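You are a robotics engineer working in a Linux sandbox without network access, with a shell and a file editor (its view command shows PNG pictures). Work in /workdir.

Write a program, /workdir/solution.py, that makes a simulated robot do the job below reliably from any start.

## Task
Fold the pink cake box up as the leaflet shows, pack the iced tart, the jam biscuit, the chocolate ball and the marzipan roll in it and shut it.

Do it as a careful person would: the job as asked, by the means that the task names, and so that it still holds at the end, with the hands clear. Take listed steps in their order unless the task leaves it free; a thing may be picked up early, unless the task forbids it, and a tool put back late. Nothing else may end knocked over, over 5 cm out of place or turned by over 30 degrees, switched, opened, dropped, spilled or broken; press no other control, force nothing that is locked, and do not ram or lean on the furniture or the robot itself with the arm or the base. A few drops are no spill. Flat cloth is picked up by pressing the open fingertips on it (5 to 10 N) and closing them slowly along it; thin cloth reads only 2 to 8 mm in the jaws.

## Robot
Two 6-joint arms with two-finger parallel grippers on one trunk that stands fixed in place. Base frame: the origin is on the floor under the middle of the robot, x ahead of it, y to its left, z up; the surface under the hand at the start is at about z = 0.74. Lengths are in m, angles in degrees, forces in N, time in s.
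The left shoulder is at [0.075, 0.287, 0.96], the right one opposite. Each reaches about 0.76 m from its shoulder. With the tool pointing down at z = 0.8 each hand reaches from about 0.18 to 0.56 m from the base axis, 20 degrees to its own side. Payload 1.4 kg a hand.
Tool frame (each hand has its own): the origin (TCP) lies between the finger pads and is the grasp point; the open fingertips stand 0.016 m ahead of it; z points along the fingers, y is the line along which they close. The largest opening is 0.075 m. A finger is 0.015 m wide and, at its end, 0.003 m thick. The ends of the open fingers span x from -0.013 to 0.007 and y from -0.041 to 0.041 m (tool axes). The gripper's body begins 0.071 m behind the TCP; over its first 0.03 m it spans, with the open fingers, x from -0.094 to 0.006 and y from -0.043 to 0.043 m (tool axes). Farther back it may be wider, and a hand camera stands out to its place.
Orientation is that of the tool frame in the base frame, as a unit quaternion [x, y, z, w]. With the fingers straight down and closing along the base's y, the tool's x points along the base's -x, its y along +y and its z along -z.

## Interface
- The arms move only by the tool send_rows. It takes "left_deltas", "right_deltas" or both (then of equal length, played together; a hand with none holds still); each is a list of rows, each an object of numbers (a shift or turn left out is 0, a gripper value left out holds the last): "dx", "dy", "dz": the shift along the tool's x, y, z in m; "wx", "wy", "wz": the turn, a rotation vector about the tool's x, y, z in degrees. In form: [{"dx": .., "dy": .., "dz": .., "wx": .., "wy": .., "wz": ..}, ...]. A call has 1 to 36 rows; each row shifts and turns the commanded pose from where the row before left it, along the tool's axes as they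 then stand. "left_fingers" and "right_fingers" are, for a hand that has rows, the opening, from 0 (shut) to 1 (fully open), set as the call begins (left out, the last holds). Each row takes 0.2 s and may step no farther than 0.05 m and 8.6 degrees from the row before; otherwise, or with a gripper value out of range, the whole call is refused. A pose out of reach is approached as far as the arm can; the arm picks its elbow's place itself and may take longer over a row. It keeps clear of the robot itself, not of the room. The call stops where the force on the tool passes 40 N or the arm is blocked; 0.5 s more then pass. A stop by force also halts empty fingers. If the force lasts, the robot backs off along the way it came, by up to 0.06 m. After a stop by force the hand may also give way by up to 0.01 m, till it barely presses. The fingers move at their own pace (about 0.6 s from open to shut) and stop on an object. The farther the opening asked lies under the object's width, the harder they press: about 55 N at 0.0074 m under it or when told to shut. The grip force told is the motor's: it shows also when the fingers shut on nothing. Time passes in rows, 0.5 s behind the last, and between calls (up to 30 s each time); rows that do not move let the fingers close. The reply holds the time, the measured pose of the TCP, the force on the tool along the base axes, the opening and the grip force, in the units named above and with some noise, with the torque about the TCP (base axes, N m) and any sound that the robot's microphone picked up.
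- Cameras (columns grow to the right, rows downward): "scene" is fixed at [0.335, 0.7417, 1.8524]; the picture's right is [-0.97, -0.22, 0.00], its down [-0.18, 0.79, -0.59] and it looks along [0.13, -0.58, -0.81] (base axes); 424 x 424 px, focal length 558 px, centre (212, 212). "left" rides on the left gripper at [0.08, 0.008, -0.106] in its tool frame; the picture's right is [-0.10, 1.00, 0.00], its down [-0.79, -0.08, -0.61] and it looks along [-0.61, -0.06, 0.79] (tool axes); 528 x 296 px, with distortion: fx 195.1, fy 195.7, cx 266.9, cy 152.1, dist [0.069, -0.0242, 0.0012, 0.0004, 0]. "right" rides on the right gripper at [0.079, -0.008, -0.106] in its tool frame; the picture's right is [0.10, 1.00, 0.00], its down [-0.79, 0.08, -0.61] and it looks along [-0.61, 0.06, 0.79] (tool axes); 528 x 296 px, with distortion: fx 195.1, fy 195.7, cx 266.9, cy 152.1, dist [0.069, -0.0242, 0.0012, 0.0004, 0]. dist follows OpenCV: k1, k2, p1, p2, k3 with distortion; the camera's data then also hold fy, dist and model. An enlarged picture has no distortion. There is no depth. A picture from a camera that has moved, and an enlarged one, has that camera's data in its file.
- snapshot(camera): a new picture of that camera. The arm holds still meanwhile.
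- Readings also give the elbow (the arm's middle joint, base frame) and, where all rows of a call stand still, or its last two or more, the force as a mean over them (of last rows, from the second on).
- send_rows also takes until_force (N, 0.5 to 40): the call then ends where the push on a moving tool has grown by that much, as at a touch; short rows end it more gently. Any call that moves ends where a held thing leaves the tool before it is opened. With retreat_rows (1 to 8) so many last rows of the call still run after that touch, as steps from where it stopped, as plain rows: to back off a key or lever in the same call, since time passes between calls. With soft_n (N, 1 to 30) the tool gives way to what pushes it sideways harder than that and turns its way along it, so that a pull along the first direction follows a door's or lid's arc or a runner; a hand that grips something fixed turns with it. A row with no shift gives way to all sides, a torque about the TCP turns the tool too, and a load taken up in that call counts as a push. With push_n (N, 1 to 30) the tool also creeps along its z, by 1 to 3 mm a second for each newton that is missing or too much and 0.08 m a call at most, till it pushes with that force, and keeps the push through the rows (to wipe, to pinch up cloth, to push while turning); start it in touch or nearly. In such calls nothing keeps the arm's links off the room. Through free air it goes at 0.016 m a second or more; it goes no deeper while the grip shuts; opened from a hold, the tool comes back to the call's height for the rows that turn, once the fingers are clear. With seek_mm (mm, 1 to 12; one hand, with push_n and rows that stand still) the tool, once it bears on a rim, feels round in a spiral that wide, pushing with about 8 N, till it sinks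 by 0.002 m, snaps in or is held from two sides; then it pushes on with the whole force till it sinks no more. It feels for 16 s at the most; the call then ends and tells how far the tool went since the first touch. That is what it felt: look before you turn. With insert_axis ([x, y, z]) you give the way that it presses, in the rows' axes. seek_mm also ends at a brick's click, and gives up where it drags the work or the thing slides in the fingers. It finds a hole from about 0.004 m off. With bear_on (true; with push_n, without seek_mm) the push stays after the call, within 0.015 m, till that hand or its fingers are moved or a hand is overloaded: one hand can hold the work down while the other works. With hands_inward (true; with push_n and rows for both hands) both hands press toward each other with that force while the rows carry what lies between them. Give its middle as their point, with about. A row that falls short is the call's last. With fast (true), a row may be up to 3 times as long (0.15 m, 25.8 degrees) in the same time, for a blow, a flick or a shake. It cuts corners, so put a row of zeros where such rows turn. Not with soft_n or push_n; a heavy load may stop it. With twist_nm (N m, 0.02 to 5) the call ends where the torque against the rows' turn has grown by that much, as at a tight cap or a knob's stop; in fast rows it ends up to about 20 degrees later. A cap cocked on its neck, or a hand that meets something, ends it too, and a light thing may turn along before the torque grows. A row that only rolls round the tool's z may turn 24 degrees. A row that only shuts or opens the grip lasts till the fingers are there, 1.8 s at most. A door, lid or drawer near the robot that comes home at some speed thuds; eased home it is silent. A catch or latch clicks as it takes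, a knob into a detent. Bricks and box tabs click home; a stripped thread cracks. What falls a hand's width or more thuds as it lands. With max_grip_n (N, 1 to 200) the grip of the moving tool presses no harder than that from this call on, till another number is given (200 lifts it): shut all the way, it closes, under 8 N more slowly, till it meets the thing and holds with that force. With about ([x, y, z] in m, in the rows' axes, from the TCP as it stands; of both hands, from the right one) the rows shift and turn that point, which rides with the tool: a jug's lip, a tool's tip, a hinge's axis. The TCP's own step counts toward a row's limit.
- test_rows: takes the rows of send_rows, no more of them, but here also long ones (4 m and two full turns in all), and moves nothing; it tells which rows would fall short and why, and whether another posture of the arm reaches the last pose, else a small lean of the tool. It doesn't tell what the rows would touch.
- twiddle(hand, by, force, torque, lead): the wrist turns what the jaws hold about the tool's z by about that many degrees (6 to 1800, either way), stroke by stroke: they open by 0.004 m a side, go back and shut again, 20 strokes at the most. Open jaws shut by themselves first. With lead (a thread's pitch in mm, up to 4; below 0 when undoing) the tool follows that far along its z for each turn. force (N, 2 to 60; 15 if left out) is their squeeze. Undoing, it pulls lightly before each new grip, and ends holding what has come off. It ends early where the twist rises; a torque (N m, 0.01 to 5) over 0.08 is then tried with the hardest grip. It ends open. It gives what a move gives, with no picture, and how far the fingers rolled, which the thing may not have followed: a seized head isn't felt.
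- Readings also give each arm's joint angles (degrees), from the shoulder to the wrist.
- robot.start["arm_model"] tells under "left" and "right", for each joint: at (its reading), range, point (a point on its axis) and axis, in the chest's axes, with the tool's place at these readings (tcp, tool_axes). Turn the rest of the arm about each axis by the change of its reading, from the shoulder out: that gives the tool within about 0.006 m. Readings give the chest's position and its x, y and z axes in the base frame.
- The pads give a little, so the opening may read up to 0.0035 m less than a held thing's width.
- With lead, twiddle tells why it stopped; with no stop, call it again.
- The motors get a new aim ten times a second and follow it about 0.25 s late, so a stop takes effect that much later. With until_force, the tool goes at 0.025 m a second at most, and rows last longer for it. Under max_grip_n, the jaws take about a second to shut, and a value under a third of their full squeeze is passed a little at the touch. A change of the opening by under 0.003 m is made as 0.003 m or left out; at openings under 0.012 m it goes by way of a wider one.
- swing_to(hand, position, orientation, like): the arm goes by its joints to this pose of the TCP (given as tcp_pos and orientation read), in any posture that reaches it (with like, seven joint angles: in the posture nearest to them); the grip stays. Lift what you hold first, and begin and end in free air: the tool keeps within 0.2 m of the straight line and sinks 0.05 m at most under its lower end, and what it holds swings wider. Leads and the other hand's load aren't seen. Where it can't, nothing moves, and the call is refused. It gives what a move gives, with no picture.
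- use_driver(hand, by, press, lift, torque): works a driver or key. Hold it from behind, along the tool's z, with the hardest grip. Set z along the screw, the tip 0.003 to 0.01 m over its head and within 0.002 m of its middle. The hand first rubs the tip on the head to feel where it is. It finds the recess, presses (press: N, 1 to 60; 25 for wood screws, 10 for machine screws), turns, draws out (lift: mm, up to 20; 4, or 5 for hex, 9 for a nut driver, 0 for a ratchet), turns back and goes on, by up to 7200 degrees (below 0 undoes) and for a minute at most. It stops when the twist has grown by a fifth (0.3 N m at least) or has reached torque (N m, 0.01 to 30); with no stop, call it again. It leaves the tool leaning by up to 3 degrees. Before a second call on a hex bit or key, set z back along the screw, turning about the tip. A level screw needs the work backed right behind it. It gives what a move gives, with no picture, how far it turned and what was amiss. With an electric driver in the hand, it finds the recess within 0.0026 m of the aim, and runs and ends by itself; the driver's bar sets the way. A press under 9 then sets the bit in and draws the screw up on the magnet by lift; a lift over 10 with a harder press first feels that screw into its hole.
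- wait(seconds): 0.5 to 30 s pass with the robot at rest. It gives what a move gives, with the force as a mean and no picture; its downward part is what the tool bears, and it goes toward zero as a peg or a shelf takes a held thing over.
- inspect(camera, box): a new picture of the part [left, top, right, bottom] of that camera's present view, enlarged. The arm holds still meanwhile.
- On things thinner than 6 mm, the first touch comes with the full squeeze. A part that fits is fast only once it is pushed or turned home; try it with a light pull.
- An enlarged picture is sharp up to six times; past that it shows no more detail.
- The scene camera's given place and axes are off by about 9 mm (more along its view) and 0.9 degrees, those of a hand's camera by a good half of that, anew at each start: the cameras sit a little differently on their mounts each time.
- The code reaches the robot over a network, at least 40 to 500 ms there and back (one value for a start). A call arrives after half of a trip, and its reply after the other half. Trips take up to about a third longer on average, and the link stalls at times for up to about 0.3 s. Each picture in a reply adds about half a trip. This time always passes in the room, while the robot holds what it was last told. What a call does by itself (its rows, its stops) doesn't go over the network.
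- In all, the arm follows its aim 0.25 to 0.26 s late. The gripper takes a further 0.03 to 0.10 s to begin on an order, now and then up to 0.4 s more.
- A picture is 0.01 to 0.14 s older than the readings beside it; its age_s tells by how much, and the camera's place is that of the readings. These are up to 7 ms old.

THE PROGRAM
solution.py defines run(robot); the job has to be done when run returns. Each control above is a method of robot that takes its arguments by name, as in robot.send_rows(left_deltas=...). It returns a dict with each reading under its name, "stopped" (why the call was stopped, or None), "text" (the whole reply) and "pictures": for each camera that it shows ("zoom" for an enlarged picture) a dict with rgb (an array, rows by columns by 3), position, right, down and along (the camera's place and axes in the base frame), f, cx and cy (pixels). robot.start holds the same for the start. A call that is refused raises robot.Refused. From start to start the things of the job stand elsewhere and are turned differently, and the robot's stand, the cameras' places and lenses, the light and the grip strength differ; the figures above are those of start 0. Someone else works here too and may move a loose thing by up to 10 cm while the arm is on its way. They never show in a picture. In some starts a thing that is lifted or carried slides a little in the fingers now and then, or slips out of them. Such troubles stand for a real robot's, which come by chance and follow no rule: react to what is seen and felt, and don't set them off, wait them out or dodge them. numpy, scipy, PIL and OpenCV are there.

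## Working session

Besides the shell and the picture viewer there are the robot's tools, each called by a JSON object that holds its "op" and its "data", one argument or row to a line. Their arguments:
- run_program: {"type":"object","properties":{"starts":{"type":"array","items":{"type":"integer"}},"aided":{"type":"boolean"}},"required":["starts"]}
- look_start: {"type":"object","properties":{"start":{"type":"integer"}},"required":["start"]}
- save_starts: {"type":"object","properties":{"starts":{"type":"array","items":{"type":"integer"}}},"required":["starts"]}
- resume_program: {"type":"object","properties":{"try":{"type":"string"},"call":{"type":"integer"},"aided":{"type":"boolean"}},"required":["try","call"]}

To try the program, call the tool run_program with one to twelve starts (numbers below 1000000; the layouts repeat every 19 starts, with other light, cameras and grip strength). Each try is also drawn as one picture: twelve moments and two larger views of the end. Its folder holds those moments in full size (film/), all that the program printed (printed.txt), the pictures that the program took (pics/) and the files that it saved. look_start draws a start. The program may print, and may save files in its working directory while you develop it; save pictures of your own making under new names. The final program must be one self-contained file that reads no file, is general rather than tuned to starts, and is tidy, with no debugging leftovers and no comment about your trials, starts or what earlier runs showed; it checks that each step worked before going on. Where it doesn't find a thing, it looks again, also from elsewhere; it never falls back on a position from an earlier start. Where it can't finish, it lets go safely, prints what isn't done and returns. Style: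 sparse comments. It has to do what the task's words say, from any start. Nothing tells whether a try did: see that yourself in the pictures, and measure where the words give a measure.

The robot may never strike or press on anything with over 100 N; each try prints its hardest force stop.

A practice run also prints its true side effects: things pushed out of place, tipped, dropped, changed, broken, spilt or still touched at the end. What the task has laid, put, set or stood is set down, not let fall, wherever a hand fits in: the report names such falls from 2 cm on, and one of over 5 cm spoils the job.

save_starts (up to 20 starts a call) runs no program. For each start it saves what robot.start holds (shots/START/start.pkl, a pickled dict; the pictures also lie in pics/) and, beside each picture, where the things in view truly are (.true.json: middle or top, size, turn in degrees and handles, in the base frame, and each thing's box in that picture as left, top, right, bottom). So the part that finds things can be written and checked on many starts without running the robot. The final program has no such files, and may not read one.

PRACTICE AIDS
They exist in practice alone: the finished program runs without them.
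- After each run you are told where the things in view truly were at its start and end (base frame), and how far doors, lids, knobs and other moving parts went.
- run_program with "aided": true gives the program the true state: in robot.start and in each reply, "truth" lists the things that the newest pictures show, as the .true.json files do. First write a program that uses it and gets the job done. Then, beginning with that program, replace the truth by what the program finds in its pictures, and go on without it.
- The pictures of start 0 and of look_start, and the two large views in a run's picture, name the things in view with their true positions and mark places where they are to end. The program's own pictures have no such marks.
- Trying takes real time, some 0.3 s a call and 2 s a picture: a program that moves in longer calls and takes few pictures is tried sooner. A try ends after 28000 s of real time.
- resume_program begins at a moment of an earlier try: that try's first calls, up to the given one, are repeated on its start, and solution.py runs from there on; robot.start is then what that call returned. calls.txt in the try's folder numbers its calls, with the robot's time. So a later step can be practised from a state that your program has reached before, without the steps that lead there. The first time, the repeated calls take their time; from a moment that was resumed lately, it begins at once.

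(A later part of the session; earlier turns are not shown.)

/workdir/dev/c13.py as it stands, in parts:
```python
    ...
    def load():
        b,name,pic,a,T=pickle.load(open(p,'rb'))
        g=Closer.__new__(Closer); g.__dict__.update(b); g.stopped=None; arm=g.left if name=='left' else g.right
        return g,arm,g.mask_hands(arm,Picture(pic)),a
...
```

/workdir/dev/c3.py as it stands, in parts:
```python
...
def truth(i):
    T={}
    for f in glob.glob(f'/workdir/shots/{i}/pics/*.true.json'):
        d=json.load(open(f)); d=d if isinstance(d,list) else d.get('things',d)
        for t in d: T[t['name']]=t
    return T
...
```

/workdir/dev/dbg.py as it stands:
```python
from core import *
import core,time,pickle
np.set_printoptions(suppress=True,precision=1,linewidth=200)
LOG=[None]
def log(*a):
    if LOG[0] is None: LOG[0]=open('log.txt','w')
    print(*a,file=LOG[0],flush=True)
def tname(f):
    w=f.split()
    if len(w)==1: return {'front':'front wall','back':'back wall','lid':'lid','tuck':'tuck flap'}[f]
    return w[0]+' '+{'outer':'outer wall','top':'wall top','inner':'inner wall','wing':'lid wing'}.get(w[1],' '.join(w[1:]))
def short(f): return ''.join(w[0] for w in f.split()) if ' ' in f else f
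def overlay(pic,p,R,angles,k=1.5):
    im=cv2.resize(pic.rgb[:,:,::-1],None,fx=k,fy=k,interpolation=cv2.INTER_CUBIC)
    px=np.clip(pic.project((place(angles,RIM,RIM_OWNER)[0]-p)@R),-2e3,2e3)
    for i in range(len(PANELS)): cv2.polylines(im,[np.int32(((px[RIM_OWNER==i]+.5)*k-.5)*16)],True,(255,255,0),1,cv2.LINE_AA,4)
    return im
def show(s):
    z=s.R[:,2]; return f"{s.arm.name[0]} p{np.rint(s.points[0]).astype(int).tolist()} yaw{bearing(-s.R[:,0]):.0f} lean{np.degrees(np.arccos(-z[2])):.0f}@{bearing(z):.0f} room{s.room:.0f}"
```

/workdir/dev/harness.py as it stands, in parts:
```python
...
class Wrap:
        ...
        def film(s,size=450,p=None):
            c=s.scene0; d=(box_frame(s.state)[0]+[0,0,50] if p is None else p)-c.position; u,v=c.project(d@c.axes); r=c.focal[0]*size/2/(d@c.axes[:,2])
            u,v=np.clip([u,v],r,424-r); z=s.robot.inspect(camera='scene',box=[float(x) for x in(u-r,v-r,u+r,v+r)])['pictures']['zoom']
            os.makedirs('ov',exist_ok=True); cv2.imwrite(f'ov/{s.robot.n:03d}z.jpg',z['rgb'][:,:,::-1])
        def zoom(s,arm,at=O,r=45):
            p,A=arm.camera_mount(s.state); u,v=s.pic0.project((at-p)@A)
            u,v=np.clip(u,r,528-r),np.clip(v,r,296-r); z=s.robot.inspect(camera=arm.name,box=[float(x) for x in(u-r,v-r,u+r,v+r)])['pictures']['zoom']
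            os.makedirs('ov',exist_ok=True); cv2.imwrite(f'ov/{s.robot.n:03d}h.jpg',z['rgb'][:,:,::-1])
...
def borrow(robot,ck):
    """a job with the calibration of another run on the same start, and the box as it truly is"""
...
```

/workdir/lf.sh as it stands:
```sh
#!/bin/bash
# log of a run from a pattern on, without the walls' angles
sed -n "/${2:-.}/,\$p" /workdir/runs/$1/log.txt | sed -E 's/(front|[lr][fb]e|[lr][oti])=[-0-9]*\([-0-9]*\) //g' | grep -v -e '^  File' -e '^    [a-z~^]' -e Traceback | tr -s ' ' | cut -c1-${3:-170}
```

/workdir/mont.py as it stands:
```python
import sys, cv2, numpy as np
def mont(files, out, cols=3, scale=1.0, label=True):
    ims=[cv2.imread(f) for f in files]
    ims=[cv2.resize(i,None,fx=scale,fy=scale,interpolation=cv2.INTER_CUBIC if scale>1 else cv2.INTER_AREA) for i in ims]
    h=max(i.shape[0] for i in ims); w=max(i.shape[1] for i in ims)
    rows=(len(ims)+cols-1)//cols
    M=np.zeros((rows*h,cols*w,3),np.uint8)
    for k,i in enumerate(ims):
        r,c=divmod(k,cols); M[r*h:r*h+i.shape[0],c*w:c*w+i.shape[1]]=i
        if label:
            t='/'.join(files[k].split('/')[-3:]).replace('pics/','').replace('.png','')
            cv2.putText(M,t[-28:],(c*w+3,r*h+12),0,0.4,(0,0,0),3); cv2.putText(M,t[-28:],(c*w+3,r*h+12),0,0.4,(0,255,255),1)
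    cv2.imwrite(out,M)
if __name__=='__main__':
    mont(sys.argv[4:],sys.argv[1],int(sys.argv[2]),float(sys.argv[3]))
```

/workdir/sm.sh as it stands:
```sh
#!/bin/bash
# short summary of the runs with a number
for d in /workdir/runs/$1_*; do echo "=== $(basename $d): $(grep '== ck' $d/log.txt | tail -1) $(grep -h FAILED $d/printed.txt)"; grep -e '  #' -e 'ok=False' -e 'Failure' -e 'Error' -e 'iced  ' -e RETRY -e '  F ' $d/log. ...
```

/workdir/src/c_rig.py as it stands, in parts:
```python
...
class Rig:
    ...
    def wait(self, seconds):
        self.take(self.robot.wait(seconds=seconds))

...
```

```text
truly, at the start (base frame, m): pink cake box middle [0.407, 0.15, 0.741], turned -84.0 degrees; iced tart middle [0.486, -0.153, 0.756], turned -41.0 degrees; pink cake box inside top [0.411, 0.151, 0.742], turned -84.0 degrees; jam biscuit middle [0.558, -0.216, 0.756], turned -41.0 degrees; chocolate ball middle [0.408, -0.244, 0.759], turned -41.0 degrees; marzipan roll middle [0.48, -0.307, 0.756], turned -35.0 degrees; pink cake box right front ear middle [0.337, 0.028, 0.741], turned to -0.0 degrees (shut 90.0, open 0.0); pink cake box front wall middle [0.323, 0.141, 0.741], turned to 0.0 degrees (shut 90.0, open 0.0); pink cake box right outer wall middle [0.42, 0.034, 0.741], turned to -0.0 degrees (shut 90.0, open 0.0); pink cake box right wall top middle [0.423, 0.006, 0.741], turned to 0.0 degrees (shut 90.0, open 0.0); pink cake box right inner wall middle [0.426, -0.022, 0.741], turned to 0.0 degrees (shut 90.0, open 0.0); pink cake box left front ear middle [0.312, 0.254, 0.741], turned to -0.0 degrees (shut 90.0, open 0.0); pink cake box right back ear middle [0.502, 0.046, 0.741], turned to 0.0 degrees (shut 90.0, open 0.0); pink cake box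 left outer wall middle [0.394, 0.266, 0.741], turned to -0.0 degrees (shut 90.0, open 0.0); pink cake box back wall middle [0.491, 0.159, 0.741], turned to -0.0 degrees (shut 90.0, open 0.0); pink cake box left wall top middle [0.391, 0.295, 0.741], turned to 0.0 degrees (shut 90.0, open 0.0)
truly, at the end (base frame, m): cake sheet middle [0.483, -0.23, 0.744], turned -41.0 degrees; pink cake box left wall top middle [0.371, 0.205, 0.793], turned to 89.1 degrees (shut 90.0, open 0.0); pink cake box left outer wall middle [0.37, 0.207, 0.767], turned to 89.5 degrees (shut 90.0, open 0.0); pink cake box left lid wing middle [0.372, 0.199, 0.771], turned to 88.8 degrees (shut 90.0, open 0.0); pink cake box lid middle [0.411, 0.126, 0.791], turned to 90.7 degrees (shut 90.0, open 0.0); pink cake box back wall middle [0.463, 0.152, 0.767], turned to 91.5 degrees (shut 90.0, open 0.0); pink cake box tuck flap middle [0.362, 0.101, 0.766], turned to 95.6 degrees (shut 90.0, open 0.0); pink cake box front wall middle [0.358, 0.099, 0.767], turned to 89.1 degrees (shut 90.0, open 0.0); pink cake box right wall top middle [0.451, 0.047, 0.793], turned to 89.7 degrees (shut 90.0, open 0.0); pink cake box right outer wall middle [0.452, 0.044, 0.767], turned to 89.5 degrees (shut 90.0, open 0.0); pink cake box right lid wing middle [0.446, 0.052, 0.771], turned to 92.4 degrees (shut 90.0, open 0.0); pink cake box right inner wall middle [0.45, 0.049, 0.768], turned to 89.5 degrees (shut 90.0, open 0.0)
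truly, parts that move: pink cake box right front ear turns from 90 (shut) to 0 (open) degrees: -0 at the start, -8.1 to 144.4 on the way, 89.5 at the end; pink cake box front wall turns from 90 (shut) to 0 (open) degrees: 0 at the start, 0 to 144.6 on the way, 89.1 at the end; pink cake box right outer wall turns from 90 (shut) to 0 (open) degrees: -0 at the start, -0 to 90.4 on the way, 89.5 at the end; pink cake box right wall top turns from 90 (shut) to 0 (open) degrees: 0 at the start, -0.1 to 100.7 on the way, 89.7 at the end; pink cake box right inner wall turns from 90 (shut) to 0 (open) degrees: 0 at the start, 0 to 105.9 on the way, 89.5 at the end; pink cake box left front ear turns from 90 (shut) to 0 (open) degrees: -0 at the start, -8.1 to 149.8 on the way, 89.5 at the end; pink cake box right back ear turns from 90 (shut) to 0 (open) degrees: 0 at the start, -6.2 to 151.8 on the way, 89.5 at the end; pink cake box left outer wall turns from 90 (shut) to 0 (open) degrees: -0 at the start, -0 to 89.8 on the way, 89.5 at the end

start 35531: the program ran to its end; ended at 916 s after 589 calls; force stops 0; side effects: none; picture: runs/095_start35531/film.png
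truly, at the start (base frame, m): pink cake box middle [0.386, 0.184, 0.741], turned -56.0 degrees; iced tart middle [0.561, -0.219, 0.756], turned 177.0 degrees; pink cake box inside top [0.389, 0.186, 0.742], turned -56.0 degrees; jam biscuit middle [0.465, -0.213, 0.756], turned 177.0 degrees; chocolate ball middle [0.568, -0.099, 0.759], turned 177.0 degrees; marzipan roll middle [0.472, -0.093, 0.756], turned -177.0 degrees; cake sheet middle [0.516, -0.156, 0.744], turned 177.0 degrees; pink cake box front wall middle [0.316, 0.138, 0.741], turned to 0.0 degrees (shut 90.0, open 0.0); pink cake box right front ear middle [0.38, 0.043, 0.741], turned to -0.0 degrees (shut 90.0, open 0.0); pink cake box left front ear middle [0.254, 0.233, 0.741], turned to -0.0 degrees (shut 90.0, open 0.0); pink cake box right outer wall middle [0.451, 0.087, 0.741], turned to -0.0 degrees (shut 90.0, open 0.0); pink cake box right inner wall middle [0.482, 0.04, 0.741], turned to 0.0 degrees (shut 90.0, open 0.0); pink cake box right wall top middle [0.466, 0.063, 0.741], turned to 0.0 degrees (shut 90.0, open 0.0); pink cake box left outer wall middle [0.321, 0.282, 0.741], turned to -0.0 degrees (shut 90.0, open 0.0); pink cake box left wall top middle [0.306, 0.305, 0.741], turned to 0.0 degrees (shut 90.0, open 0.0); pink cake box back wall middle [0.456, 0.231, 0.741], turned to -0.0 degrees (shut 90.0, open 0.0)
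truly, at the end (base frame, m): pink cake box left wall top middle [0.375, 0.214, 0.793], turned to 90.5 degrees (shut 90.0, open 0.0); pink cake box left outer wall middle [0.374, 0.216, 0.767], turned to 89.5 degrees (shut 90.0, open 0.0); pink cake box left lid wing middle [0.376, 0.208, 0.771], turned to 88.8 degrees (shut 90.0, open 0.0); cake sheet middle [0.517, -0.156, 0.744], turned 177.0 degrees; pink cake box lid middle [0.414, 0.134, 0.791], turned to 90.7 degrees (shut 90.0, open 0.0); pink cake box back wall middle [0.466, 0.159, 0.767], turned to 91.5 degrees (shut 90.0, open 0.0); pink cake box tuck flap middle [0.365, 0.11, 0.766], turned to 95.5 degrees (shut 90.0, open 0.0); pink cake box front wall middle [0.361, 0.108, 0.767], turned to 89.1 degrees (shut 90.0, open 0.0); pink cake box right wall top middle [0.453, 0.054, 0.793], turned to 88.2 degrees (shut 90.0, open 0.0); pink cake box right outer wall middle [0.454, 0.052, 0.767], turned to 89.5 degrees (shut 90.0, open 0.0); pink cake box right lid wing middle [0.448, 0.059, 0.771], turned to 90.2 degrees (shut 90.0, open 0.0); pink cake box right inner wall middle [0.451, 0.057, 0.768], turned to 91.0 degrees (shut 90.0, open 0.0)
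truly, parts that move: pink cake box front wall turns from 90 (shut) to 0 (open) degrees: 0 at the start, 0 to 144.6 on the way, 89.1 at the end; pink cake box right front ear turns from 90 (shut) to 0 (open) degrees: -0 at the start, -8 to 152.3 on the way, 89.5 at the end; pink cake box left front ear turns from 90 (shut) to 0 (open) degrees: -0 at the start, -8 to 147.5 on the way, 89.5 at the end; pink cake box right outer wall turns from 90 (shut) to 0 (open) degrees: -0 at the start, -0 to 90.5 on the way, 89.5 at the end; pink cake box right inner wall turns from 90 (shut) to 0 (open) degrees: 0 at the start, 0 to 106.4 on the way, 91 at the end; pink cake box right wall top turns from 90 (shut) to 0 (open) degrees: 0 at the start, 0 to 100.6 on the way, 88.2 at the end; pink cake box left outer wall turns from 90 (shut) to 0 (open) degrees: -0 at the start, -0.1 to 89.8 on the way, 89.5 at the end; pink cake box left wall top turns from 90 (shut) to 0 (open) degrees: 0 at the start, -0.1 to 100.6 on the way, 90.5 at the end

start 36235: the program ran to its end; ended at 1109 s after 751 calls; force stops 6, the hardest at 40 N; side effects: none; picture: runs/095_start36235/film.png
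truly, at the start (base frame, m): pink cake box middle [0.37, 0.208, 0.741], turned -114.0 degrees; iced tart middle [0.441, -0.298, 0.756], turned 111.0 degrees; pink cake box inside top [0.374, 0.207, 0.742], turned -114.0 degrees; jam biscuit middle [0.407, -0.208, 0.756], turned 111.0 degrees; chocolate ball middle [0.553, -0.255, 0.759], turned 111.0 degrees; marzipan roll middle [0.519, -0.166, 0.756], turned 117.0 degrees; pink cake box right outer wall middle [0.323, 0.101, 0.741], turned to -0.0 degrees (shut 90.0, open 0.0); pink cake box right wall top middle [0.312, 0.075, 0.741], turned to 0.0 degrees (shut 90.0, open 0.0); pink cake box right inner wall middle [0.301, 0.05, 0.741], turned to 0.0 degrees (shut 90.0, open 0.0); pink cake box right front ear middle [0.249, 0.137, 0.741], turned to -0.0 degrees (shut 90.0, open 0.0); pink cake box right back ear middle [0.401, 0.071, 0.741], turned to 0.0 degrees (shut 90.0, open 0.0); pink cake box front wall middle [0.293, 0.242, 0.741], turned to 0.0 degrees (shut 90.0, open 0.0); pink cake box back wall middle [0.448, 0.175, 0.741], turned to -0.0 degrees (shut 90.0, open 0.0); pink cake box right lid wing middle [0.485, 0.047, 0.741], turned to 0.0 degrees (shut 90.0, open 0.0); cake sheet middle [0.48, -0.232, 0.744], turned 111.0 degrees; pink cake box lid middle [0.524, 0.141, 0.741], turned to 0.0 degrees (shut 90.0, open 0.0)
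truly, at the end (base frame, m): pink cake box middle [0.407, 0.139, 0.741], turned -63.0 degrees; pink cake box inside top [0.41, 0.141, 0.742], turned -63.0 degrees; marzipan roll middle [0.402, 0.09, 0.754], turned -153.0 degrees; cake sheet middle [0.48, -0.232, 0.744], turned 111.0 degrees; pink cake box left wall top middle [0.366, 0.218, 0.793], turned to 89.8 degrees (shut 90.0, open 0.0); pink cake box left back ear middle [0.395, 0.233, 0.765], turned to 89.5 degrees (shut 90.0, open 0.0); pink cake box left outer wall middle [0.365, 0.22, 0.767], turned to 89.5 degrees (shut 90.0, open 0.0); pink cake box left inner wall middle [0.368, 0.216, 0.767], turned to 89.4 degrees (shut 90.0, open 0.0); pink cake box left lid wing middle [0.367, 0.212, 0.771], turned to 88.8 degrees (shut 90.0, open 0.0); pink cake box left front ear middle [0.337, 0.203, 0.766], turned to 89.5 degrees (shut 90.0, open 0.0); pink cake box lid middle [0.407, 0.139, 0.791], turned to 90.8 degrees (shut 90.0, open 0.0); pink cake box back wall middle [0.458, 0.166, 0.767], turned to 91.4 degrees (shut 90.0, open 0.0); pink cake box tuck flap middle [0.359, 0.115, 0.766], turned to 96.5 degrees (shut 90.0, open 0.0); pink cake box front wall middle [0.354, 0.112, 0.767], turned to 89.2 degrees (shut 90.0, open 0.0); pink cake box right wall top middle [0.447, 0.06, 0.793], turned to 91.0 degrees (shut 90.0, open 0.0); pink cake box right outer wall middle [0.448, 0.058, 0.767], turned to 89.5 degrees (shut 90.0, open 0.0)
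truly, parts that move: pink cake box right outer wall turns from 90 (shut) to 0 (open) degrees: -0 at the start, -0.1 to 90.5 on the way, 89.5 at the end; pink cake box right wall top turns from 90 (shut) to 0 (open) degrees: 0 at the start, -0.3 to 103.5 on the way, 91 at the end; pink cake box right inner wall turns from 90 (shut) to 0 (open) degrees: 0 at the start, -0.2 to 106.5 on the way, 88.2 at the end; pink cake box right front ear turns from 90 (shut) to 0 (open) degrees: -0 at the start, -9 to 148.2 on the way, 89.5 at the end; pink cake box right back ear turns from 90 (shut) to 0 (open) degrees: 0 at the start, -12.3 to 150.9 on the way, 89.5 at the end; pink cake box front wall turns from 90 (shut) to 0 (open) degrees: 0 at the start, 0 to 145.1 on the way, 89.2 at the end; pink cake box back wall turns from 90 (shut) to 0 (open) degrees: -0 at the start, -0.2 to 143.6 on the way, 91.4 at the end; pink cake box right lid wing turns from 90 (shut) to 0 (open) degrees: 0 at the start, 0 to 157.4 on the way, 92.7 at the end
Once more, as the wall is not in the fingers.
```

```bash
cd /workdir; sed -i "s/-e 'click' -e 'raise '/-e 'click' -e 'raise ' -e 'held thing left'/" sm.sh; ./sm.sh 095 170 7
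```

```text
=== 095_start28512: == ck shut call 644 t 975.1 
  # 113 ['left hand out of reach, approached as far as the arm can: row 1 (row 1: joint 6 at its end (1 is at the shoulder); short by 0.0 m and 3.0 degrees)']
   iced  [ 27.3 -36.9  13. ] t0 jam b [-18.9  23.   13. ] t0 choco [29.1 41.9 16. ] t0 marzi [-25.1 -44.9  13. ] t0
 tuck=95(95) | [421 118  21]  [415 128  22]
=== 095_start29208: == ck shut call 590 t 986.4 
   iced  [ 26.5 -35.   13. ] t0 jam b [-14.6  25.9  13. ] t0 choco [33.8 43.5 16. ] t0 marzi [-23.9 -42.8  13. ] t0
 tuck=92(95) rw=93(89) | [413 148  30]  [416 135  28]
=== 095_start29924: == ck shut call 600 t 1012.2 
   iced  [ 26.8 -32.3  13. ] t0 jam b [-18.3  27.   13. ] t0 choco [33.7 44.7 16. ] t0 marzi [-24.4 -39.3  13. ] t0
 tuck=95(95) | [422 129  24]  [408 133  24]
=== 095_start30625: == ck shut call 651 t 1311.3 
   iced  [ 28.3 -34.5  13. ] t0 jam b [-18.6  24.   13. ] t0 choco [28.4 42.4 16. ] t0 marzi [-23.9 -39.4  10. ] t80
 tuck=94(95) | [421 115  24]  [414 133  26]
=== 095_start31321: == ck shut call 585 t 906.7 
  # 340 ["right hand out of reach, approached as far as the arm can: row 5 (row 5: the arm would meet the robot's body; short by 0.007 m and 0.0 degrees)"]
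  # 341 ["right hand out of reach, approached as far as the arm can: row 1 (row 1: the arm would meet the robot's body; short by 0.003 m and 0.0 degrees)"]
  # 342 ["right hand out of reach, approached as far as the arm can: row 1 (row 1: the arm would meet the robot's body; short by 0.005 m and 0.0 degrees)"]
   iced  [ 27.  -33.4  13. ] t0 jam b [-19.1  25.7  13. ] t0 choco [34.2 47.  16. ] t0 marzi [-25.4 -36.1  13. ] t0
 tuck=93(95) | [419 135  26]  [414 133  26]
=== 095_start32021: == ck shut call 569 t 865.5 
  # 58 ["left hand out of reach, approached as far as the arm can: row 7 (row 7: the arm would meet the robot's body; short by 0.005 m and 0.0 degrees)"]
  # 60 ["left hand out of reach, approached as far as the arm can: row 1 (row 1: the arm would meet the robot's body; short by 0.014 m and 0.0 degrees)"]
   iced  [ 30.1 -35.9  13. ] t0 jam b [-17.5  24.5  13. ] t0 choco [34. 42. 16.] t0 marzi [-25.5 -41.1  13. ] t0
 tuck=94(95) | [431 134  25]  [421 135  24]
=== 095_start32725: == ck shut call 613 t 972.2 
   iced  [ 27.7 -34.4  13. ] t0 jam b [-19.3  24.   13. ] t0 choco [35.3 43.5 16. ] t0 marzi [-25.6 -40.9  13. ] t0
 tuck=97(95) | [414 124  25]  [411 130  25]
=== 095_start33434: == ck shut call 598 t 900.6 
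   iced  [ 27.1 -35.1  13. ] t0 jam b [-18.9  26.2  13. ] t0 choco [34.5 44.1 16. ] t0 marzi [-26.6 -38.9  13. ] t0
 tuck=96(95) rw=93(89) | [418 121  22]  [411 131  23]
=== 095_start34138: == ck shut call 551 t 1060.9 
   iced  [ 24.7 -33.7  13. ] t0 jam b [-20.5  24.2  13. ] t0 choco [33.1 43.9 16. ] t0 marzi [-26.3 -41.5  13. ] t0
 tuck=96(95) | [419 126  27]  [412 132  29]
=== 095_start34827: == ck shut call 570 t 960.5 
   iced  [ 29.9 -35.1  13. ] t0 jam b [-14.9  25.   13. ] t0 choco [37.3 44.5 16. ] t0 marzi [-23.7 -34.7  13. ] t0
 tuck=96(95) | [411 126  27]  [407 129  27]
=== 095_start35531: == ck shut call 583 t 902.1 
   iced  [ 29.2 -33.9  13. ] t0 jam b [-16.9  25.2  13. ] t0 choco [34.8 41.3 16. ] t0 marzi [-25.1 -38.9  13. ] t0
 tuck=96(95) | [414 134  26]  [408 134  25]
=== 095_start36235: == ck shut call 745 t 1094.7 
  # 38 ['stopped in row 1 (left hand): the force on the tool passed its limit at 40 N (the readings are from after the stop); the commanded pose is now the measured one']
  # 64 ['stopped in row 1 (left hand): the force on the tool passed its limit at 40 N (the readings are from after the stop); the commanded pose is now the measured one']
  # 77 ['stopped in row 1 (left hand): the force on the tool passed its limit at 40 N (the readings are from after the stop); the commanded pose is now the measured one']
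  # 97 ["left hand out of reach, approached as far as the arm can: row 9 (row 9: the arm would meet the robot's body; short by 0.011 m and 0.0 degrees)"]
  # 100 ["left hand out of reach, approached as far as the arm can: row 2 (row 2: the arm would meet the robot's body; short by 0.005 m and 0.0 degrees)"]
  # 104 ["left hand out of reach, approached as far as the arm can: row 4 (row 4: the arm would meet the robot's body; short by 0.008 m and 2.0 degrees)"]
RETRY 105 Failure('the wall is not in the fingers') ['fold_front', 'carry', 'check_grip']
 tuck=96(95) rw=93(89) | [407 139  27]  [406 129  25]
```

```bash
cd /workdir && ./lf.sh 095_start30625 'marzipan roll plan' 150 | sed -E 's/(lid|lw|back)=[-0-9]*\([-0-9]*\) //g' | head -48; echo; sed -n '1,/ck fold_back/p' runs/095_start36235/log.txt | tr -s ' ' | cut -c1-150 | head -60
```

```text
445 877s marzipan roll plan [ 9. 32. 15. 128.] | | [345 119 35] [338 135 38]
447 884s saw 0.74 [3. 1.5 0. ] 15.0 | | [345 119 35] [338 135 38]
449 886s saw 0.68 [-1.5 -0.8 0. ] 15.0 | | [345 119 35] [338 135 38]
451 893s touch -3.5 | | [345 119 35] [338 135 38]
452 896s before [-3.5 -0.1 -6.7] | | [345 119 35] [338 135 38]
453 902s offset 3.5 0.9 -7.3 | | [345 119 35] [338 135 38]
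454 902s grip [ 6.9 -0. 4.3] r [ 93.2 -351.7 11.3] f [ 0.4 -0.3 -0.8] w15 | | [345 119 35] [338 135 38]
457 907s marzipan roll plan [ 10. 28. 16. 128.] | | [345 119 35] [338 135 38]
459 916s saw 0.74 [18.7 9. 0. ] 18.0 | | [345 119 35] [338 135 38]
461 918s saw 0.71 [1.5 0. 0. ] 16.5 | | [345 119 35] [338 135 38]
463 925s touch -0.3 | | [345 119 35] [338 135 38]
464 929s before [ 0.6 0.3 -7.1] | | [345 119 35] [338 135 38]
465 934s offset 0.0 0.4 -8.2 | | [345 119 35] [338 135 38]
466 934s grip [ 4. -0. 7.2] r [ 94.5 -351.9 12.2] f [-0.4 0.3 -0.2] w16 | | [345 119 35] [338 135 38]
469 940s marzipan roll plan [ 9. 32. 15. 128.] | | [345 119 35] [338 135 38]
471 950s saw 0.69 [6. 0. 0.] 16.5 | | [345 119 35] [338 135 38]
473 952s saw 0.69 [ 0. -0.7 0. ] 18.5 | | [345 119 35] [338 135 38]
475 959s touch -0.4 | | [345 119 35] [338 135 38]
476 962s before [ -5.9 -1.2 -11. ] | | [345 119 35] [338 135 38]
477 967s offset 6.8 1.7 -13.5 | | [345 119 35] [338 135 38]
478 967s grip [10.7 0. 9. ] r [ 99.7 -356.9 17.5] f [ 0.3 -0.1 -1.5] w15 | | [345 119 35] [338 135 38]
481 973s marzipan roll plan [ 9. 32. 27. 128.] | | [345 119 35] [338 135 38]
483 985s saw 0.74 [13.5 9.8 0. ] 18.5 | | [345 119 35] [338 135 38]
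485 987s saw 0.68 [1.5 2.2 0. ] 16.5 | | [345 119 35] [338 135 38]
487 994s touch 0.3 | | [345 119 35] [338 135 38]
488 998s before [-3.1 -1.5 -8.3] | | [345 119 35] [338 135 38]
489 1002s offset 3.4 -0.8 -10.8 | | [345 119 35] [338 135 38]
490 1002s grip [8.7 0. 7.3] r [ 97.9 -353.5 14.8] f [ 0.4 0.1 -1.2] w16 | | [345 119 35] [338 135 38]
493 1009s marzipan roll plan [ 9. 32. 14. 128.] | | [345 119 35] [338 135 38]
495 1018s saw 0.70 [ 6.7 -1.5 0. ] 16.5 | | [345 119 35] [338 135 38]
497 1020s saw 0.69 [ 0.7 -0.8 0. ] 18.5 | | [345 119 35] [338 135 38]
499 1027s touch -0.3 | | [345 119 35] [338 135 38]
500 1030s before [-5.2 -2.4 -9.5] | | [345 119 35] [338 135 38]
501 1035s offset 6.1 0.4 -10.2 | | [345 119 35] [338 135 38]
502 1035s grip [ 8.9 -0. 6.3] r [ 99.5 -356. 14.2] f [-0.6 -0. -0.4] w16 | | [345 119 35] [338 135 38]
505 1041s marzipan roll plan [ 9. 32. 24. 128.] | | [345 119 35] [338 135 38]
507 1054s saw 0.74 [6.8 6.8 0. ] 20.0 | | [345 119 35] [338 135 38]
509 1056s saw 0.69 [0.7 3. 0. ] 20.0 | | [345 119 35] [338 135 38]
511 1063s touch -0.1 | | [345 119 35] [338 135 38]
512 1067s before [-0.7 -1.3 -6.2] | | [345 119 35] [338 135 38]
513 1071s offset 2.2 -0.9 -9.9 | | [345 119 35] [338 135 38]
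514 1071s grip [7.2 0. 7.1] r [ 85.5 -364.4 13.9] f [-0.2 0.2 -0.6] w20 | | [345 119 35] [338 135 38]
524 1088s down r [-23. -41.6 0.9] f [ 0.1 0.2 -0.8] w20 | | [345 119 35] [337 134 38]
528 1094s saw 0.76 [1.5 0.7 0. ] 126.5 | | [345 119 35] [337 134 38]
 iced [ 28.3 -34.5 13. ] t0 jam b [-18.6 24. 13. ] t0 choco [28.4 42.4 16. ] t0 marzi [-23.9 -39.4 10. ] t80
== ck pack call 529 t 1100.5
 look#531 l ok=True shift 3 n159 sp0.034 bare0.09 su1 0.8s
533 1111s hover l [106.7 158.7 107.2] f [ 0. -0. -0.] w75 | | [345 119 35] [339 135 38]

5 3s found l [ -8.9 -31.1 207.7] f [0. 0. 0.] w75 | | [370 208 -24] [384 208 -22]
== ck survey call 5 t 2.8
18 21s found l [ 35.8 -71.4 204. ] f [ 0. -0. -0.] w75 | | [350 260 -26] [361 260 -25]
23 32s touch -0.6 | | [350 260 -26] [361 259 -27]
27 40s tilted l [-36.8 -28.1 -1.4] f [ -3.1 -0.3 -16.9] w55 | | [349 261 -26] [360 259 -27]
31 44s rest l [-36.7 -27.9 114.5] f [ 0. -0. 0.] w75 | | [349 261 -26] [357 260 -27]
36 49s touch -0.5 | | [349 261 -26] [359 259 -27]
 # 38 ['stopped in row 1 (left hand): the force on the tool passed its limit at 40 N (the readings are from after the stop); the commanded pose is now
40 53s tilted l [-44.8 -30.8 2.1] f [ -2.8 -1. -17.5] w66 | | [350 260 -26] [359 259 -27]
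44 57s rest l [-44.2 -25.8 113.4] f [ 0. 0. -0.] w75 | | [350 259 -26] [358 259 -27]
49 61s touch 0.1 | | [350 259 -26] [359 258 -27]
53 70s tilted l [-39.8 -29.1 -0.9] f [ -3.3 -0.6 -18.3] w54 | front=15(2) | [351 259 -26] [359 258 -27]
57 74s rest l [-41.5 -26.9 116.6] f [-0. 0. 0.] w75 | front=15(16) | [352 259 -26] [358 257 -27]
62 79s touch 0.0 | front=15(17) | [352 259 -26] [359 256 -27]
 # 64 ['stopped in row 1 (left hand): the force on the tool passed its limit at 40 N (the readings are from after the stop); the commanded pose is now
66 83s tilted l [-42.8 -28.5 2.5] f [ -2.7 -0.9 -17.2] w65 | front=16(17) | [353 258 -25] [359 256 -27]
70 86s rest l [-41.6 -25.1 117.2] f [0. 0. 0.] w75 | front=16(19) | [353 257 -25] [358 256 -27]
75 91s touch -0.1 | front=16(18) | [353 257 -25] [360 256 -27]
 # 77 ['stopped in row 1 (left hand): the force on the tool passed its limit at 40 N (the readings are from after the stop); the commanded pose is now
79 95s tilted l [-41. -29.7 2.5] f [ -3.1 -1.1 -18.2] w67 | front=16(18) | [354 256 -25] [360 256 -27]
83 99s rest l [-39.5 -23.5 117.1] f [0. 0. 0.] w75 | front=16(19) | [354 256 -25] [358 255 -27]
88 104s touch -0.1 | front=16(19) | [354 256 -25] [360 253 -26]
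92 112s tilted l [-38.9 -28.9 0.2] f [ -3.1 -0.3 -17.5] w55 | front=56(19) | [356 256 -25] [360 253 -26]
96 116s rest l [-42.8 -32.1 114.7] f [ 0. -0. 0.] w75 | front=25(25) | [358 255 -25] [364 253 -27]
 # 97 ["left hand out of reach, approached as far as the arm can: row 9 (row 9: the arm would meet the robot's body; short by 0.011 m and 0.0 degrees)
 # 100 ["left hand out of reach, approached as far as the arm can: row 2 (row 2: the arm would meet the robot's body; short by 0.005 m and 0.0 degrees
101 121s under l [-113.1 -28.9 9.2] f [-0.1 -0.5 0.5] w44 | front=25(24) | [358 255 -25] [365 253 -26]
103 122s gripped 21 1.20 l [-68. -25.6 33.2] f [ 4.4 -1.6 -8.4] w1 | front=46(57) | [379 249 -25] [365 253 -26]
 # 104 ["left hand out of reach, approached as far as the arm can: row 4 (row 4: the arm would meet the robot's body; short by 0.008 m and 2.0 degrees
 # 105 ['stopped in row 9 (left hand): the held thing left the tool; the commanded pose is now the measured one'] 'stopped in row 9 (left hand): the h
RETRY 105 Failure('the wall is not in the fingers') ['fold_front', 'carry', 'check_grip']
114 137s found l [-10.9 -68. 205.2] f [-0. 0. 0.] w75 | front=19(18) | [393 244 -23] [402 239 -24]
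128 157s found l [ 16.3 -82.1 208.9] f [-0. -0. 0.] w75 | front=19(19) | [368 264 -24] [377 258 -25]
141 175s found l [ 35.1 -91.7 209.1] f [-0. -0. 0.] w75 | front=19(19) | [358 281 -25] [366 271 -26]
146 186s touch 0.2 | front=19(20) | [358 281 -25] [365 272 -26]
150 194s tilted l [-47.1 -27.9 -0.9] f [ -2.7 -0.5 -17.7] w48 | front=53(20) | [362 280 -24] [365 272 -26]
154 198s rest l [-45.6 -28.8 115.2] f [-0. 0. -0.] w75 | front=26(30) | [363 279 -24] [367 271 -27]
159 203s touch -0.5 | front=26(28) | [363 279 -24] [369 271 -26]
 # 161 ['stopped in row 1 (left hand): the force on the tool passed its limit at 40 N (the readings are from after the stop); the commanded pose is no
163 208s tilted l [-42.7 -28.2 1.2] f [ -2.5 -0.8 -17.6] w52 | front=58(28) | [367 277 -24] [369 271 -26]
167 211s rest l [-48.3 -25.8 116.3] f [0. 0. 0.] w75 | front=27(30) | [368 276 -24] [371 268 -26]
172 216s touch -0.3 | front=27(29) | [368 276 -24] [373 267 -26]
 # 174 ['stopped in row 1 (left hand): the force on the tool passed its limit at 40 N (the readings are from after the stop); the commanded pose is no
176 222s tilted l [-43.6 -29.6 1.9] f [ -2.2 -0.8 -16.9] w54 | front=48(29) | [373 273 -23] [373 267 -26]
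180 226s rest l [-52. -26.3 116.2] f [0. 0. 0.] w75 | front=27(31) | [373 273 -23] [376 265 -25]
185 230s touch -0.6 | front=27(30) | [373 273 -23] [378 264 -25]
 # 187 ['stopped in row 1 (left hand): the force on the tool passed its limit at 40 N (the readings are from after the stop); the commanded pose is no
189 234s tilted l [-36.8 -28.4 1.5] f [ -2.7 -0.9 -16.8] w68 | front=28(30) | [373 273 -23] [378 265 -25]
193 238s rest l [-36.5 -28.4 113.2] f [0. 0. 0.] w75 | front=28(31) | [373 273 -23] [376 265 -25]
198 242s touch -0.1 | front=28(30) | [373 273 -23] [378 265 -25]
202 248s tilted l [-40.9 -30. 1.5] f [ -2.7 -0.2 -17.9] w43 | front=83(30) | [372 274 -23] [378 265 -25]
206 252s rest l [-48.5 -28.6 119.4] f [-0. 0. 0.] w75 | front=39(42) | [373 274 -23] [375 266 -25]
211 257s under l [-91.4 -33.2 12.2] f [-0.6 0.9 1.8] w44 | front=39(40) | [375 273 -23] [377 266 -25]
213 258s gripped 22 1.60 l [-58.5 -31.7 32.4] f [-1. 0.7 0.2] w2 | front=75(78) | [378 273 -22] tilt2 [377 266 -25]
216 264s carried l [-69.6 -35.7 33.7] f [-0.1 1. 2.1] w2 | | [355 229 11] tilt1 [356 240 22]
218 268s over l [-61.4 -31.9 30.2] f [-0.4 0.3 -7.4] w2 | front=99(90) | [354 234 13] [356 240 22]
223 281s front done l [-78. -28.1 112.1] f [-0. 0. 0.] w75 | front=58(57) | [361 236 11] [366 228 9]
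228 290s under l [-81.7 30.1 22.7] f [-0.1 -0.1 -0.4] w44 | front=58(57) | [363 236 11] [365 229 9]
230 291s gripped 22 1.60 l [-52.2 27.8 35.9] f [-0.3 0.4 -3.9] w2 | front=82(85) | [370 235 11] tilt2 [365 229 9]
233 298s carried l [-56.2 29.7 35.7] f [-0.6 0.1 -0.3] w2 | | [399 186 78] tilt1 [403 174 75]
```

```bash
cd /workdir && grep -h '  F ' runs/095_*/log.txt | sed -E 's/.*\[(.[a-z_]*.)\]$/\1/' | sort | uniq -c; grep -n -A8 '^CAKES' src/*.py; cd dev; python3 - <<'E'
from harness import *
S=pickle.load(open('/workdir/runs/095_start30625/cakes.pkl','rb'))
for s in S:
    t=s['truth'].get('marzipan roll')
    if t and s['n']>440: print(s['n'],s['by'],np.array(t['centre'])*1e3,t['yaw'],t['tilt'],t.get('size'),'tip',s['pose'][0],'w%.0f'%s['w'], s['known'].get('marzipan roll',[0,0])[1])
E
grep -h -A7 'marzipan roll plan' ../runs/095_*/log.txt | grep -e plan -e offset -e 'grip ' | cut -d'|' -f1 | paste - - - | sed -E 's/[0-9]+ [0-9]+s //g; s/marzipan roll//' | tr -s ' ' | cut -c1-150
```

```text
src/b_vision.py:190:CAKES = {
src/b_vision.py-191-    'iced tart': Cake(54, 25, (26, -35), [(PAPER, (20, 0), (26.5, 15)), (PASTRY, (25.5, 15), (24.5, 21)), (ICING, (21.5, 22), (17, 25))]),
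src/b_vision.py-192-    'jam biscuit': Cake(48, 24, (-21, 24), [(PAPER, (18, 0), (23.5, 11)), (DOUGH, (22.5, 11), (21.5, 17), (15, 23)), (JAM, (9.5, 24))]),
src/b_vision.py-193-    'chocolate ball': Cake(42, 30, (26, 43), [(PAPER, (15, 0), (19, 11)), (SPRINKLED, (17, 11), (15, 19), (6, 27))]),
src/b_vision.py-194-    'marzipan roll': Cake(26, 25, (-25, -41), [(DIPPED, (13, -33), (13, -20)), (MARZIPAN, (12.5, -20), (12.5, 20)), (DIPPED, (13, 20), (13, 33))]),
src/b_vision.py-195-}
src/b_vision.py-196-RING = np.array([heading(angle) for angle in range(0, 360, 15)])
src/b_vision.py-197-Find = namedtuple('Find', 'score foot axis')
src/b_vision.py-198-
443 recheck [ 620. -114.  756.] 101.0 0 [0.026, 0.066, 0.025] tip [335.5 188.3 835.2] w75 0
445 survey_cakes [ 620. -114.  756.] 101.0 0 [0.026, 0.066, 0.025] tip [ 498.6 -159.7  921.2] w75 0
447 recheck [ 620. -114.  756.] 101.0 0 [0.026, 0.066, 0.025] tip [618.9 -84.  825.2] w75 0
449 recheck [ 620. -114.  756.] 101.0 0 [0.026, 0.066, 0.025] tip [619.9 -84.3 795.3] w75 0
457 survey_cakes [ 621. -115.  756.] 102.0 1 [0.026, 0.066, 0.025] tip [ 337.  -183.6  934.5] w75 0
459 recheck [ 621. -115.  756.] 102.0 1 [0.026, 0.066, 0.025] tip [609.7 -88.2 827.8] w75 0
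461 recheck [ 621. -115.  756.] 102.0 1 [0.026, 0.066, 0.025] tip [621.2 -84.1 800.3] w75 0
469 survey_cakes [ 622. -114.  756.] 102.0 1 [0.026, 0.066, 0.025] tip [454.7 -69.9 930.1] w75 0
471 recheck [ 622. -114.  756.] 102.0 1 [0.026, 0.066, 0.025] tip [624.3 -82.7 823.5] w75 0
473 recheck [ 622. -114.  756.] 102.0 1 [0.026, 0.066, 0.025] tip [629.8 -82.  798.6] w75 0
481 survey_cakes [ 623. -117.  756.] 102.0 1 [0.026, 0.066, 0.025] tip [ 432.  -310.8  937. ] w75 0
483 recheck [ 623. -117.  756.] 102.0 1 [0.026, 0.066, 0.025] tip [615.4 -94.4 822.6] w75 0
485 recheck [ 623. -117.  756.] 102.0 1 [0.026, 0.066, 0.025] tip [634.5 -83.9 805.2] w75 0
493 survey_cakes [ 622. -115.  756.] 103.0 1 [0.026, 0.066, 0.025] tip [382.7  33.5 924.2] w75 0
495 recheck [ 622. -115.  756.] 103.0 1 [0.026, 0.066, 0.025] tip [622.6 -84.7 824.4] w75 0
497 recheck [ 622. -115.  756.] 103.0 1 [0.026, 0.066, 0.025] tip [629.  -82.6 799. ] w75 0
505 survey_cakes [ 626. -130.  753.] 106.0 80 [0.026, 0.066, 0.025] tip [ 428.2 -206.2  937.9] w75 0
507 recheck [ 626. -130.  753.] 106.0 80 [0.026, 0.066, 0.025] tip [ 625.2 -107.3  826.3] w75 0
509 recheck [ 626. -130.  753.] 106.0 80 [0.026, 0.066, 0.025] tip [ 630.3 -103.2  800.4] w75 0
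517 look [449. -27. 828.] -166.0 87 [0.026, 0.066, 0.025] tip [446.1  -3.3 830.2] w20 [629.3 -99.5 744. ]
519 look [347.  76. 829.] -158.0 87 [0.026, 0.066, 0.025] tip [338.7  91.  828.9] w20 [629.3 -99.5 744. ]
522 put [347.  72. 782.] -158.0 87 [0.026, 0.066, 0.025] tip [339.9  86.8 781.1] w20 [629.3 -99.5 744. ]
528 recheck [348.  73. 751.] -145.0 80 [0.026, 0.066, 0.025] tip [342.7  88.8 840.2] w75 0
 plan [ 12. 20. 72. 129.] 	offset 4.8 1.8 -7.1 	grip [6.2 0.1 5.3] r [ -20.6 -216.7 11.1] f [ 0.2 0.3 -1.1] w20 
 plan [ 12. 20. 16. 129.] 	offset -0.5 1.6 -2.1 	grip [0.3 0. 2.1] r [ -27.8 -493.4 6.1] f [0.3 0.2 0.1] w20 
 plan [ 12. 20. 35. 129.] 	offset 4.4 0.4 -11.9 	grip [7.9 0. 9.7] r [ 33.1 -316.6 15.9] f [ 1.1 -0.2 -2.7] w21 
 plan [ 9. 32. 15. 128.] 	offset 3.5 0.9 -7.3 	grip [ 6.9 -0. 4.3] r [ 93.2 -351.7 11.3] f [ 0.4 -0.3 -0.8] w15 
 plan [ 10. 28. 16. 128.] 	offset 0.0 0.4 -8.2 	grip [ 4. -0. 7.2] r [ 94.5 -351.9 12.2] f [-0.4 0.3 -0.2] w16 
 plan [ 9. 32. 15. 128.] 	offset 6.8 1.7 -13.5 	grip [10.7 0. 9. ] r [ 99.7 -356.9 17.5] f [ 0.3 -0.1 -1.5] w15 
 plan [ 9. 32. 27. 128.] 	offset 3.4 -0.8 -10.8 	grip [8.7 0. 7.3] r [ 97.9 -353.5 14.8] f [ 0.4 0.1 -1.2] w16 
 plan [ 9. 32. 14. 128.] 	offset 6.1 0.4 -10.2 	grip [ 8.9 -0. 6.3] r [ 99.5 -356. 14.2] f [-0.6 -0. -0.4] w16 
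 plan [ 9. 32. 24. 128.] 	offset 2.2 -0.9 -9.9 	grip [7.2 0. 7.1] r [ 85.5 -364.4 13.9] f [-0.2 0.2 -0.6] w20 
 plan [ 12. 20. 100. 128.] 	offset 2.2 2.2 -4.8 	grip [3.7 0. 3.7] r [-262. -285.9 8.8] f [ 0.2 0. -1.3] w22 
 plan [ 9. -4. -2. 129.] 	offset 3.6 -1.4 -3.9 	grip [ 3.3 -0. 4.2] r [-256. -226. 7.9] f [-0.2 0.2 -2. ] w22 
 plan [ 9. -16. 8. -60.] 	offset 1.3 -1.6 -3.3 	grip [0.4 0. 3.5] r [-346.8 -288.3 7.3] f [-0.1 -0.1 0. ] w19 
 plan [ 12. 20. 298. 129.] 	offset 0.2 -4.5 -5.0 	grip [ 1.9 -0. 4.7] r [-192.4 -288.1 9. ] f [ 0.3 -0.4 -1.9] w18 
 plan [ 12. 20. 47. 129.] 	offset 4.2 3.1 -5.7 	grip [5.7 0. 3.9] r [-204.4 -437.2 9.7] f [ 0.2 0.1 -0.9] w22 
 plan [ 12. 20. 104. 128.] 	offset 1.6 1.2 -7.4 	grip [4.1 0. 6.4] r [ -71.2 -323.1 11.4] f [ 0.2 -0.1 -1.5] w22 
 plan [ 12. 20. 57. 127.] 	offset 3.3 1.8 -5.1 	grip [4.9 0. 3.6] r [-157.8 -438.4 9.1] f [-0.3 0. -0.3] w22 
 plan [ 12. 20. 92. 128.] 	offset 3.9 2.0 -5.3 	grip [5.5 0. 3.7] r [ -40.7 -254.9 9.3] f [-0.3 0.1 -0.1] w23 
 plan [ 12. 20. 28. 130.] 	offset 4.8 1.6 -7.8 	grip [6.5 0. 5.9] r [ -70.5 -357.7 11.8] f [ 0.6 -0. -1.6] w20 
```

```bash
cd /workdir && grep -e 'grip \[' -e offset runs/095_start30625/log.txt | head -6 | cut -c1-120; cat > solution.py <<'E'
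import sys; sys.path.insert(0,'/workdir/dev')
from harness import *
@guard
def run(robot):
    g=borrow(robot,'/workdir/runs/095_start30625/ck_fold_left_side.pkl'); g.step='x'
    log(g.robot.reply.get('right_width'),g.right.width,g.robot.truth['marzipan roll'],g.robot.truth['cake sheet'])
    g.film(150,vec(620,-114,760)); g.zoom(g.right,O,60)
    cv2.imwrite('ov/r.jpg',g.robot.lastpics['right']['rgb'][:,:,::-1]); g.wait(1); log(g.robot.reply['text'])
E
```

```text
378 755s offset 4.0 0.7 -6.1 | lw=10(16) | [346 118  35]  [337 137  38]
379 755s grip [6.4 0.  3.5] r [ -56.9 -377.5   10.1] f [-0.2  0.2 -0.1] w45 | lw=10(16) | [346 118  35]  [337 137  38]
405 804s offset 5.6 -1.3 -7.8 | lw=10(12) | [346 118  35]  [338 137  38]
406 804s grip [6.5 0.  5.8] r [ -28.3 -382.2   11.8] f [ 0.2 -0.  -1.3] w38 | lw=10(12) | [346 118  35]  [338 137  38]
428 849s offset 2.2 -1.5 -6.7 | lid=-44(-43) lw=10(11) | [346 118  35]  [337 136  38]
429 849s grip [ 5.2 -0.   4.9] r [  49.8 -433.6   10.7] f [-0.4  0.2 -0. ] w34 | lid=-44(-43) lw=10(11) | [346 118  35] 
```

{"op": "resume_program", "data": {
  "try": "095_start30625",
  "call": 454,
  "aided": true
}}

```text
start 30625: the program ran to its end; ended at 908 s after 7 calls; force stops 0; side effects: cakebox roll broken; cakebox roll is still touched; picture: runs/096_start30625/film.png
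truly, at the start (base frame, m): pink cake box middle [0.458, 0.169, 0.741], turned -88.0 degrees; iced tart middle [0.51, -0.221, 0.756], turned 95.0 degrees; pink cake box inside top [0.462, 0.169, 0.742], turned -88.0 degrees; jam biscuit middle [0.501, -0.125, 0.756], turned 95.0 degrees; chocolate ball middle [0.629, -0.209, 0.759], turned 95.0 degrees; marzipan roll middle [0.62, -0.114, 0.756], turned 101.0 degrees; pink cake box right front ear middle [0.378, 0.053, 0.741], turned to -0.0 degrees (shut 90.0, open 0.0); pink cake box front wall middle [0.374, 0.167, 0.741], turned to 0.0 degrees (shut 90.0, open 0.0); pink cake box right outer wall middle [0.461, 0.052, 0.741], turned to -0.0 degrees (shut 90.0, open 0.0); pink cake box right wall top middle [0.462, 0.024, 0.741], turned to 0.0 degrees (shut 90.0, open 0.0); pink cake box right inner wall middle [0.463, -0.004, 0.741], turned to 0.0 degrees (shut 90.0, open 0.0); pink cake box left front ear middle [0.372, 0.281, 0.741], turned to -0.0 degrees (shut 90.0, open 0.0); pink cake box left outer wall middle [0.455, 0.286, 0.741], turned to -0.0 degrees (shut 90.0, open 0.0); pink cake box right back ear middle [0.544, 0.057, 0.741], turned to 0.0 degrees (shut 90.0, open 0.0); pink cake box back wall middle [0.543, 0.171, 0.741], turned to -0.0 degrees (shut 90.0, open 0.0); pink cake box left wall top middle [0.454, 0.314, 0.741], turned to 0.0 degrees (shut 90.0, open 0.0)
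truly, at the end (base frame, m): pink cake box middle [0.345, 0.119, 0.741], turned -55.0 degrees; iced tart middle [0.388, 0.107, 0.754], turned 113.0 degrees; pink cake box inside top [0.348, 0.121, 0.742], turned -55.0 degrees; jam biscuit middle [0.316, 0.128, 0.754], turned 133.0 degrees; chocolate ball middle [0.344, 0.17, 0.757], turned 124.0 degrees; marzipan roll middle [0.621, -0.114, 0.757], turned 102.0 degrees; cake sheet middle [0.565, -0.167, 0.744], turned 95.0 degrees; pink cake box left lid wing middle [0.368, 0.259, 0.837], turned to 9.5 degrees (shut 90.0, open 0.0); pink cake box right lid wing middle [0.487, 0.094, 0.835], turned to 0.2 degrees (shut 90.0, open 0.0); pink cake box right wall top middle [0.396, 0.046, 0.793], turned to 88.3 degrees (shut 90.0, open 0.0); pink cake box right inner wall middle [0.395, 0.048, 0.768], turned to 91.9 degrees (shut 90.0, open 0.0); pink cake box right front ear middle [0.369, 0.027, 0.766], turned to 89.5 degrees (shut 90.0, open 0.0); cake box leaflet middle [0.869, 0.031, 0.873], turned -105.0 degrees; pink cake box tuck flap middle [0.473, 0.209, 0.89], turned to 0.8 degrees (shut 90.0, open 0.0); pink cake box left wall top middle [0.294, 0.191, 0.793], turned to 90.6 degrees (shut 90.0, open 0.0); pink cake box left outer wall middle [0.293, 0.193, 0.767], turned to 89.5 degrees (shut 90.0, open 0.0)
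truly, parts that move: pink cake box right front ear turns from 90 (shut) to 0 (open) degrees: -0 at the start, -8 to 151.6 on the way, 89.5 at the end; pink cake box front wall turns from 90 (shut) to 0 (open) degrees: 0 at the start, 0 to 144.6 on the way, 89.3 at the end; pink cake box right outer wall turns from 90 (shut) to 0 (open) degrees: -0 at the start, -0.1 to 90.5 on the way, 89.5 at the end; pink cake box right wall top turns from 90 (shut) to 0 (open) degrees: 0 at the start, -0.5 to 101.2 on the way, 88.3 at the end; pink cake box right inner wall turns from 90 (shut) to 0 (open) degrees: 0 at the start, -0.3 to 108.1 on the way, 91.9 at the end; pink cake box left front ear turns from 90 (shut) to 0 (open) degrees: -0 at the start, -8 to 151.7 on the way, 89.5 at the end; pink cake box left outer wall turns from 90 (shut) to 0 (open) degrees: -0 at the start, -0 to 90.5 on the way, 89.5 at the end; pink cake box right back ear turns from 90 (shut) to 0 (open) degrees: 0 at the start, -2.5 to 151.8 on the way, 89.5 at the end
```

```bash
cd /workdir && cut -c1-500 runs/096_start30625/log.txt | grep -v -e left_ -e chest; python3 mont.py m.png 3 1 runs/096_start30625/ov/*.jpg
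```

```text
None 14.5 {'name': 'marzipan roll', 'centre': [0.621, -0.114, 0.757], 'size': [0.026, 0.066, 0.025], 'yaw': 102.0, 'tilt': 2, 'foot_top_z': [0.744, 0.77]} {'name': 'cake sheet', 'centre': [0.565, -0.167, 0.744], 'size': [0.2, 0.26, 0.008], 'yaw': 95.0, 'tilt': 0, 'foot_top_z': [0.74, 0.748]}
t: 908.2
right_tcp_pos: [0.619, -0.1175, 0.7593]
right_orientation: [-0.112, 0.962, 0.021, 0.247]
right_ft_force: [-0.1, 0.0, 0.2]
right_mean force: [-0.59, -0.26, -0.16]
right_wrist_torque: [-0.01, -0.01, -0.02]
right_width: 0.0145
right_gripper_force: 8.0
right_joint angles: [18.7, 69.6, 0.0, 48.1, 33.8, 93.5, 4.6]
right_elbow: [0.313, -0.2141, 1.052]
```

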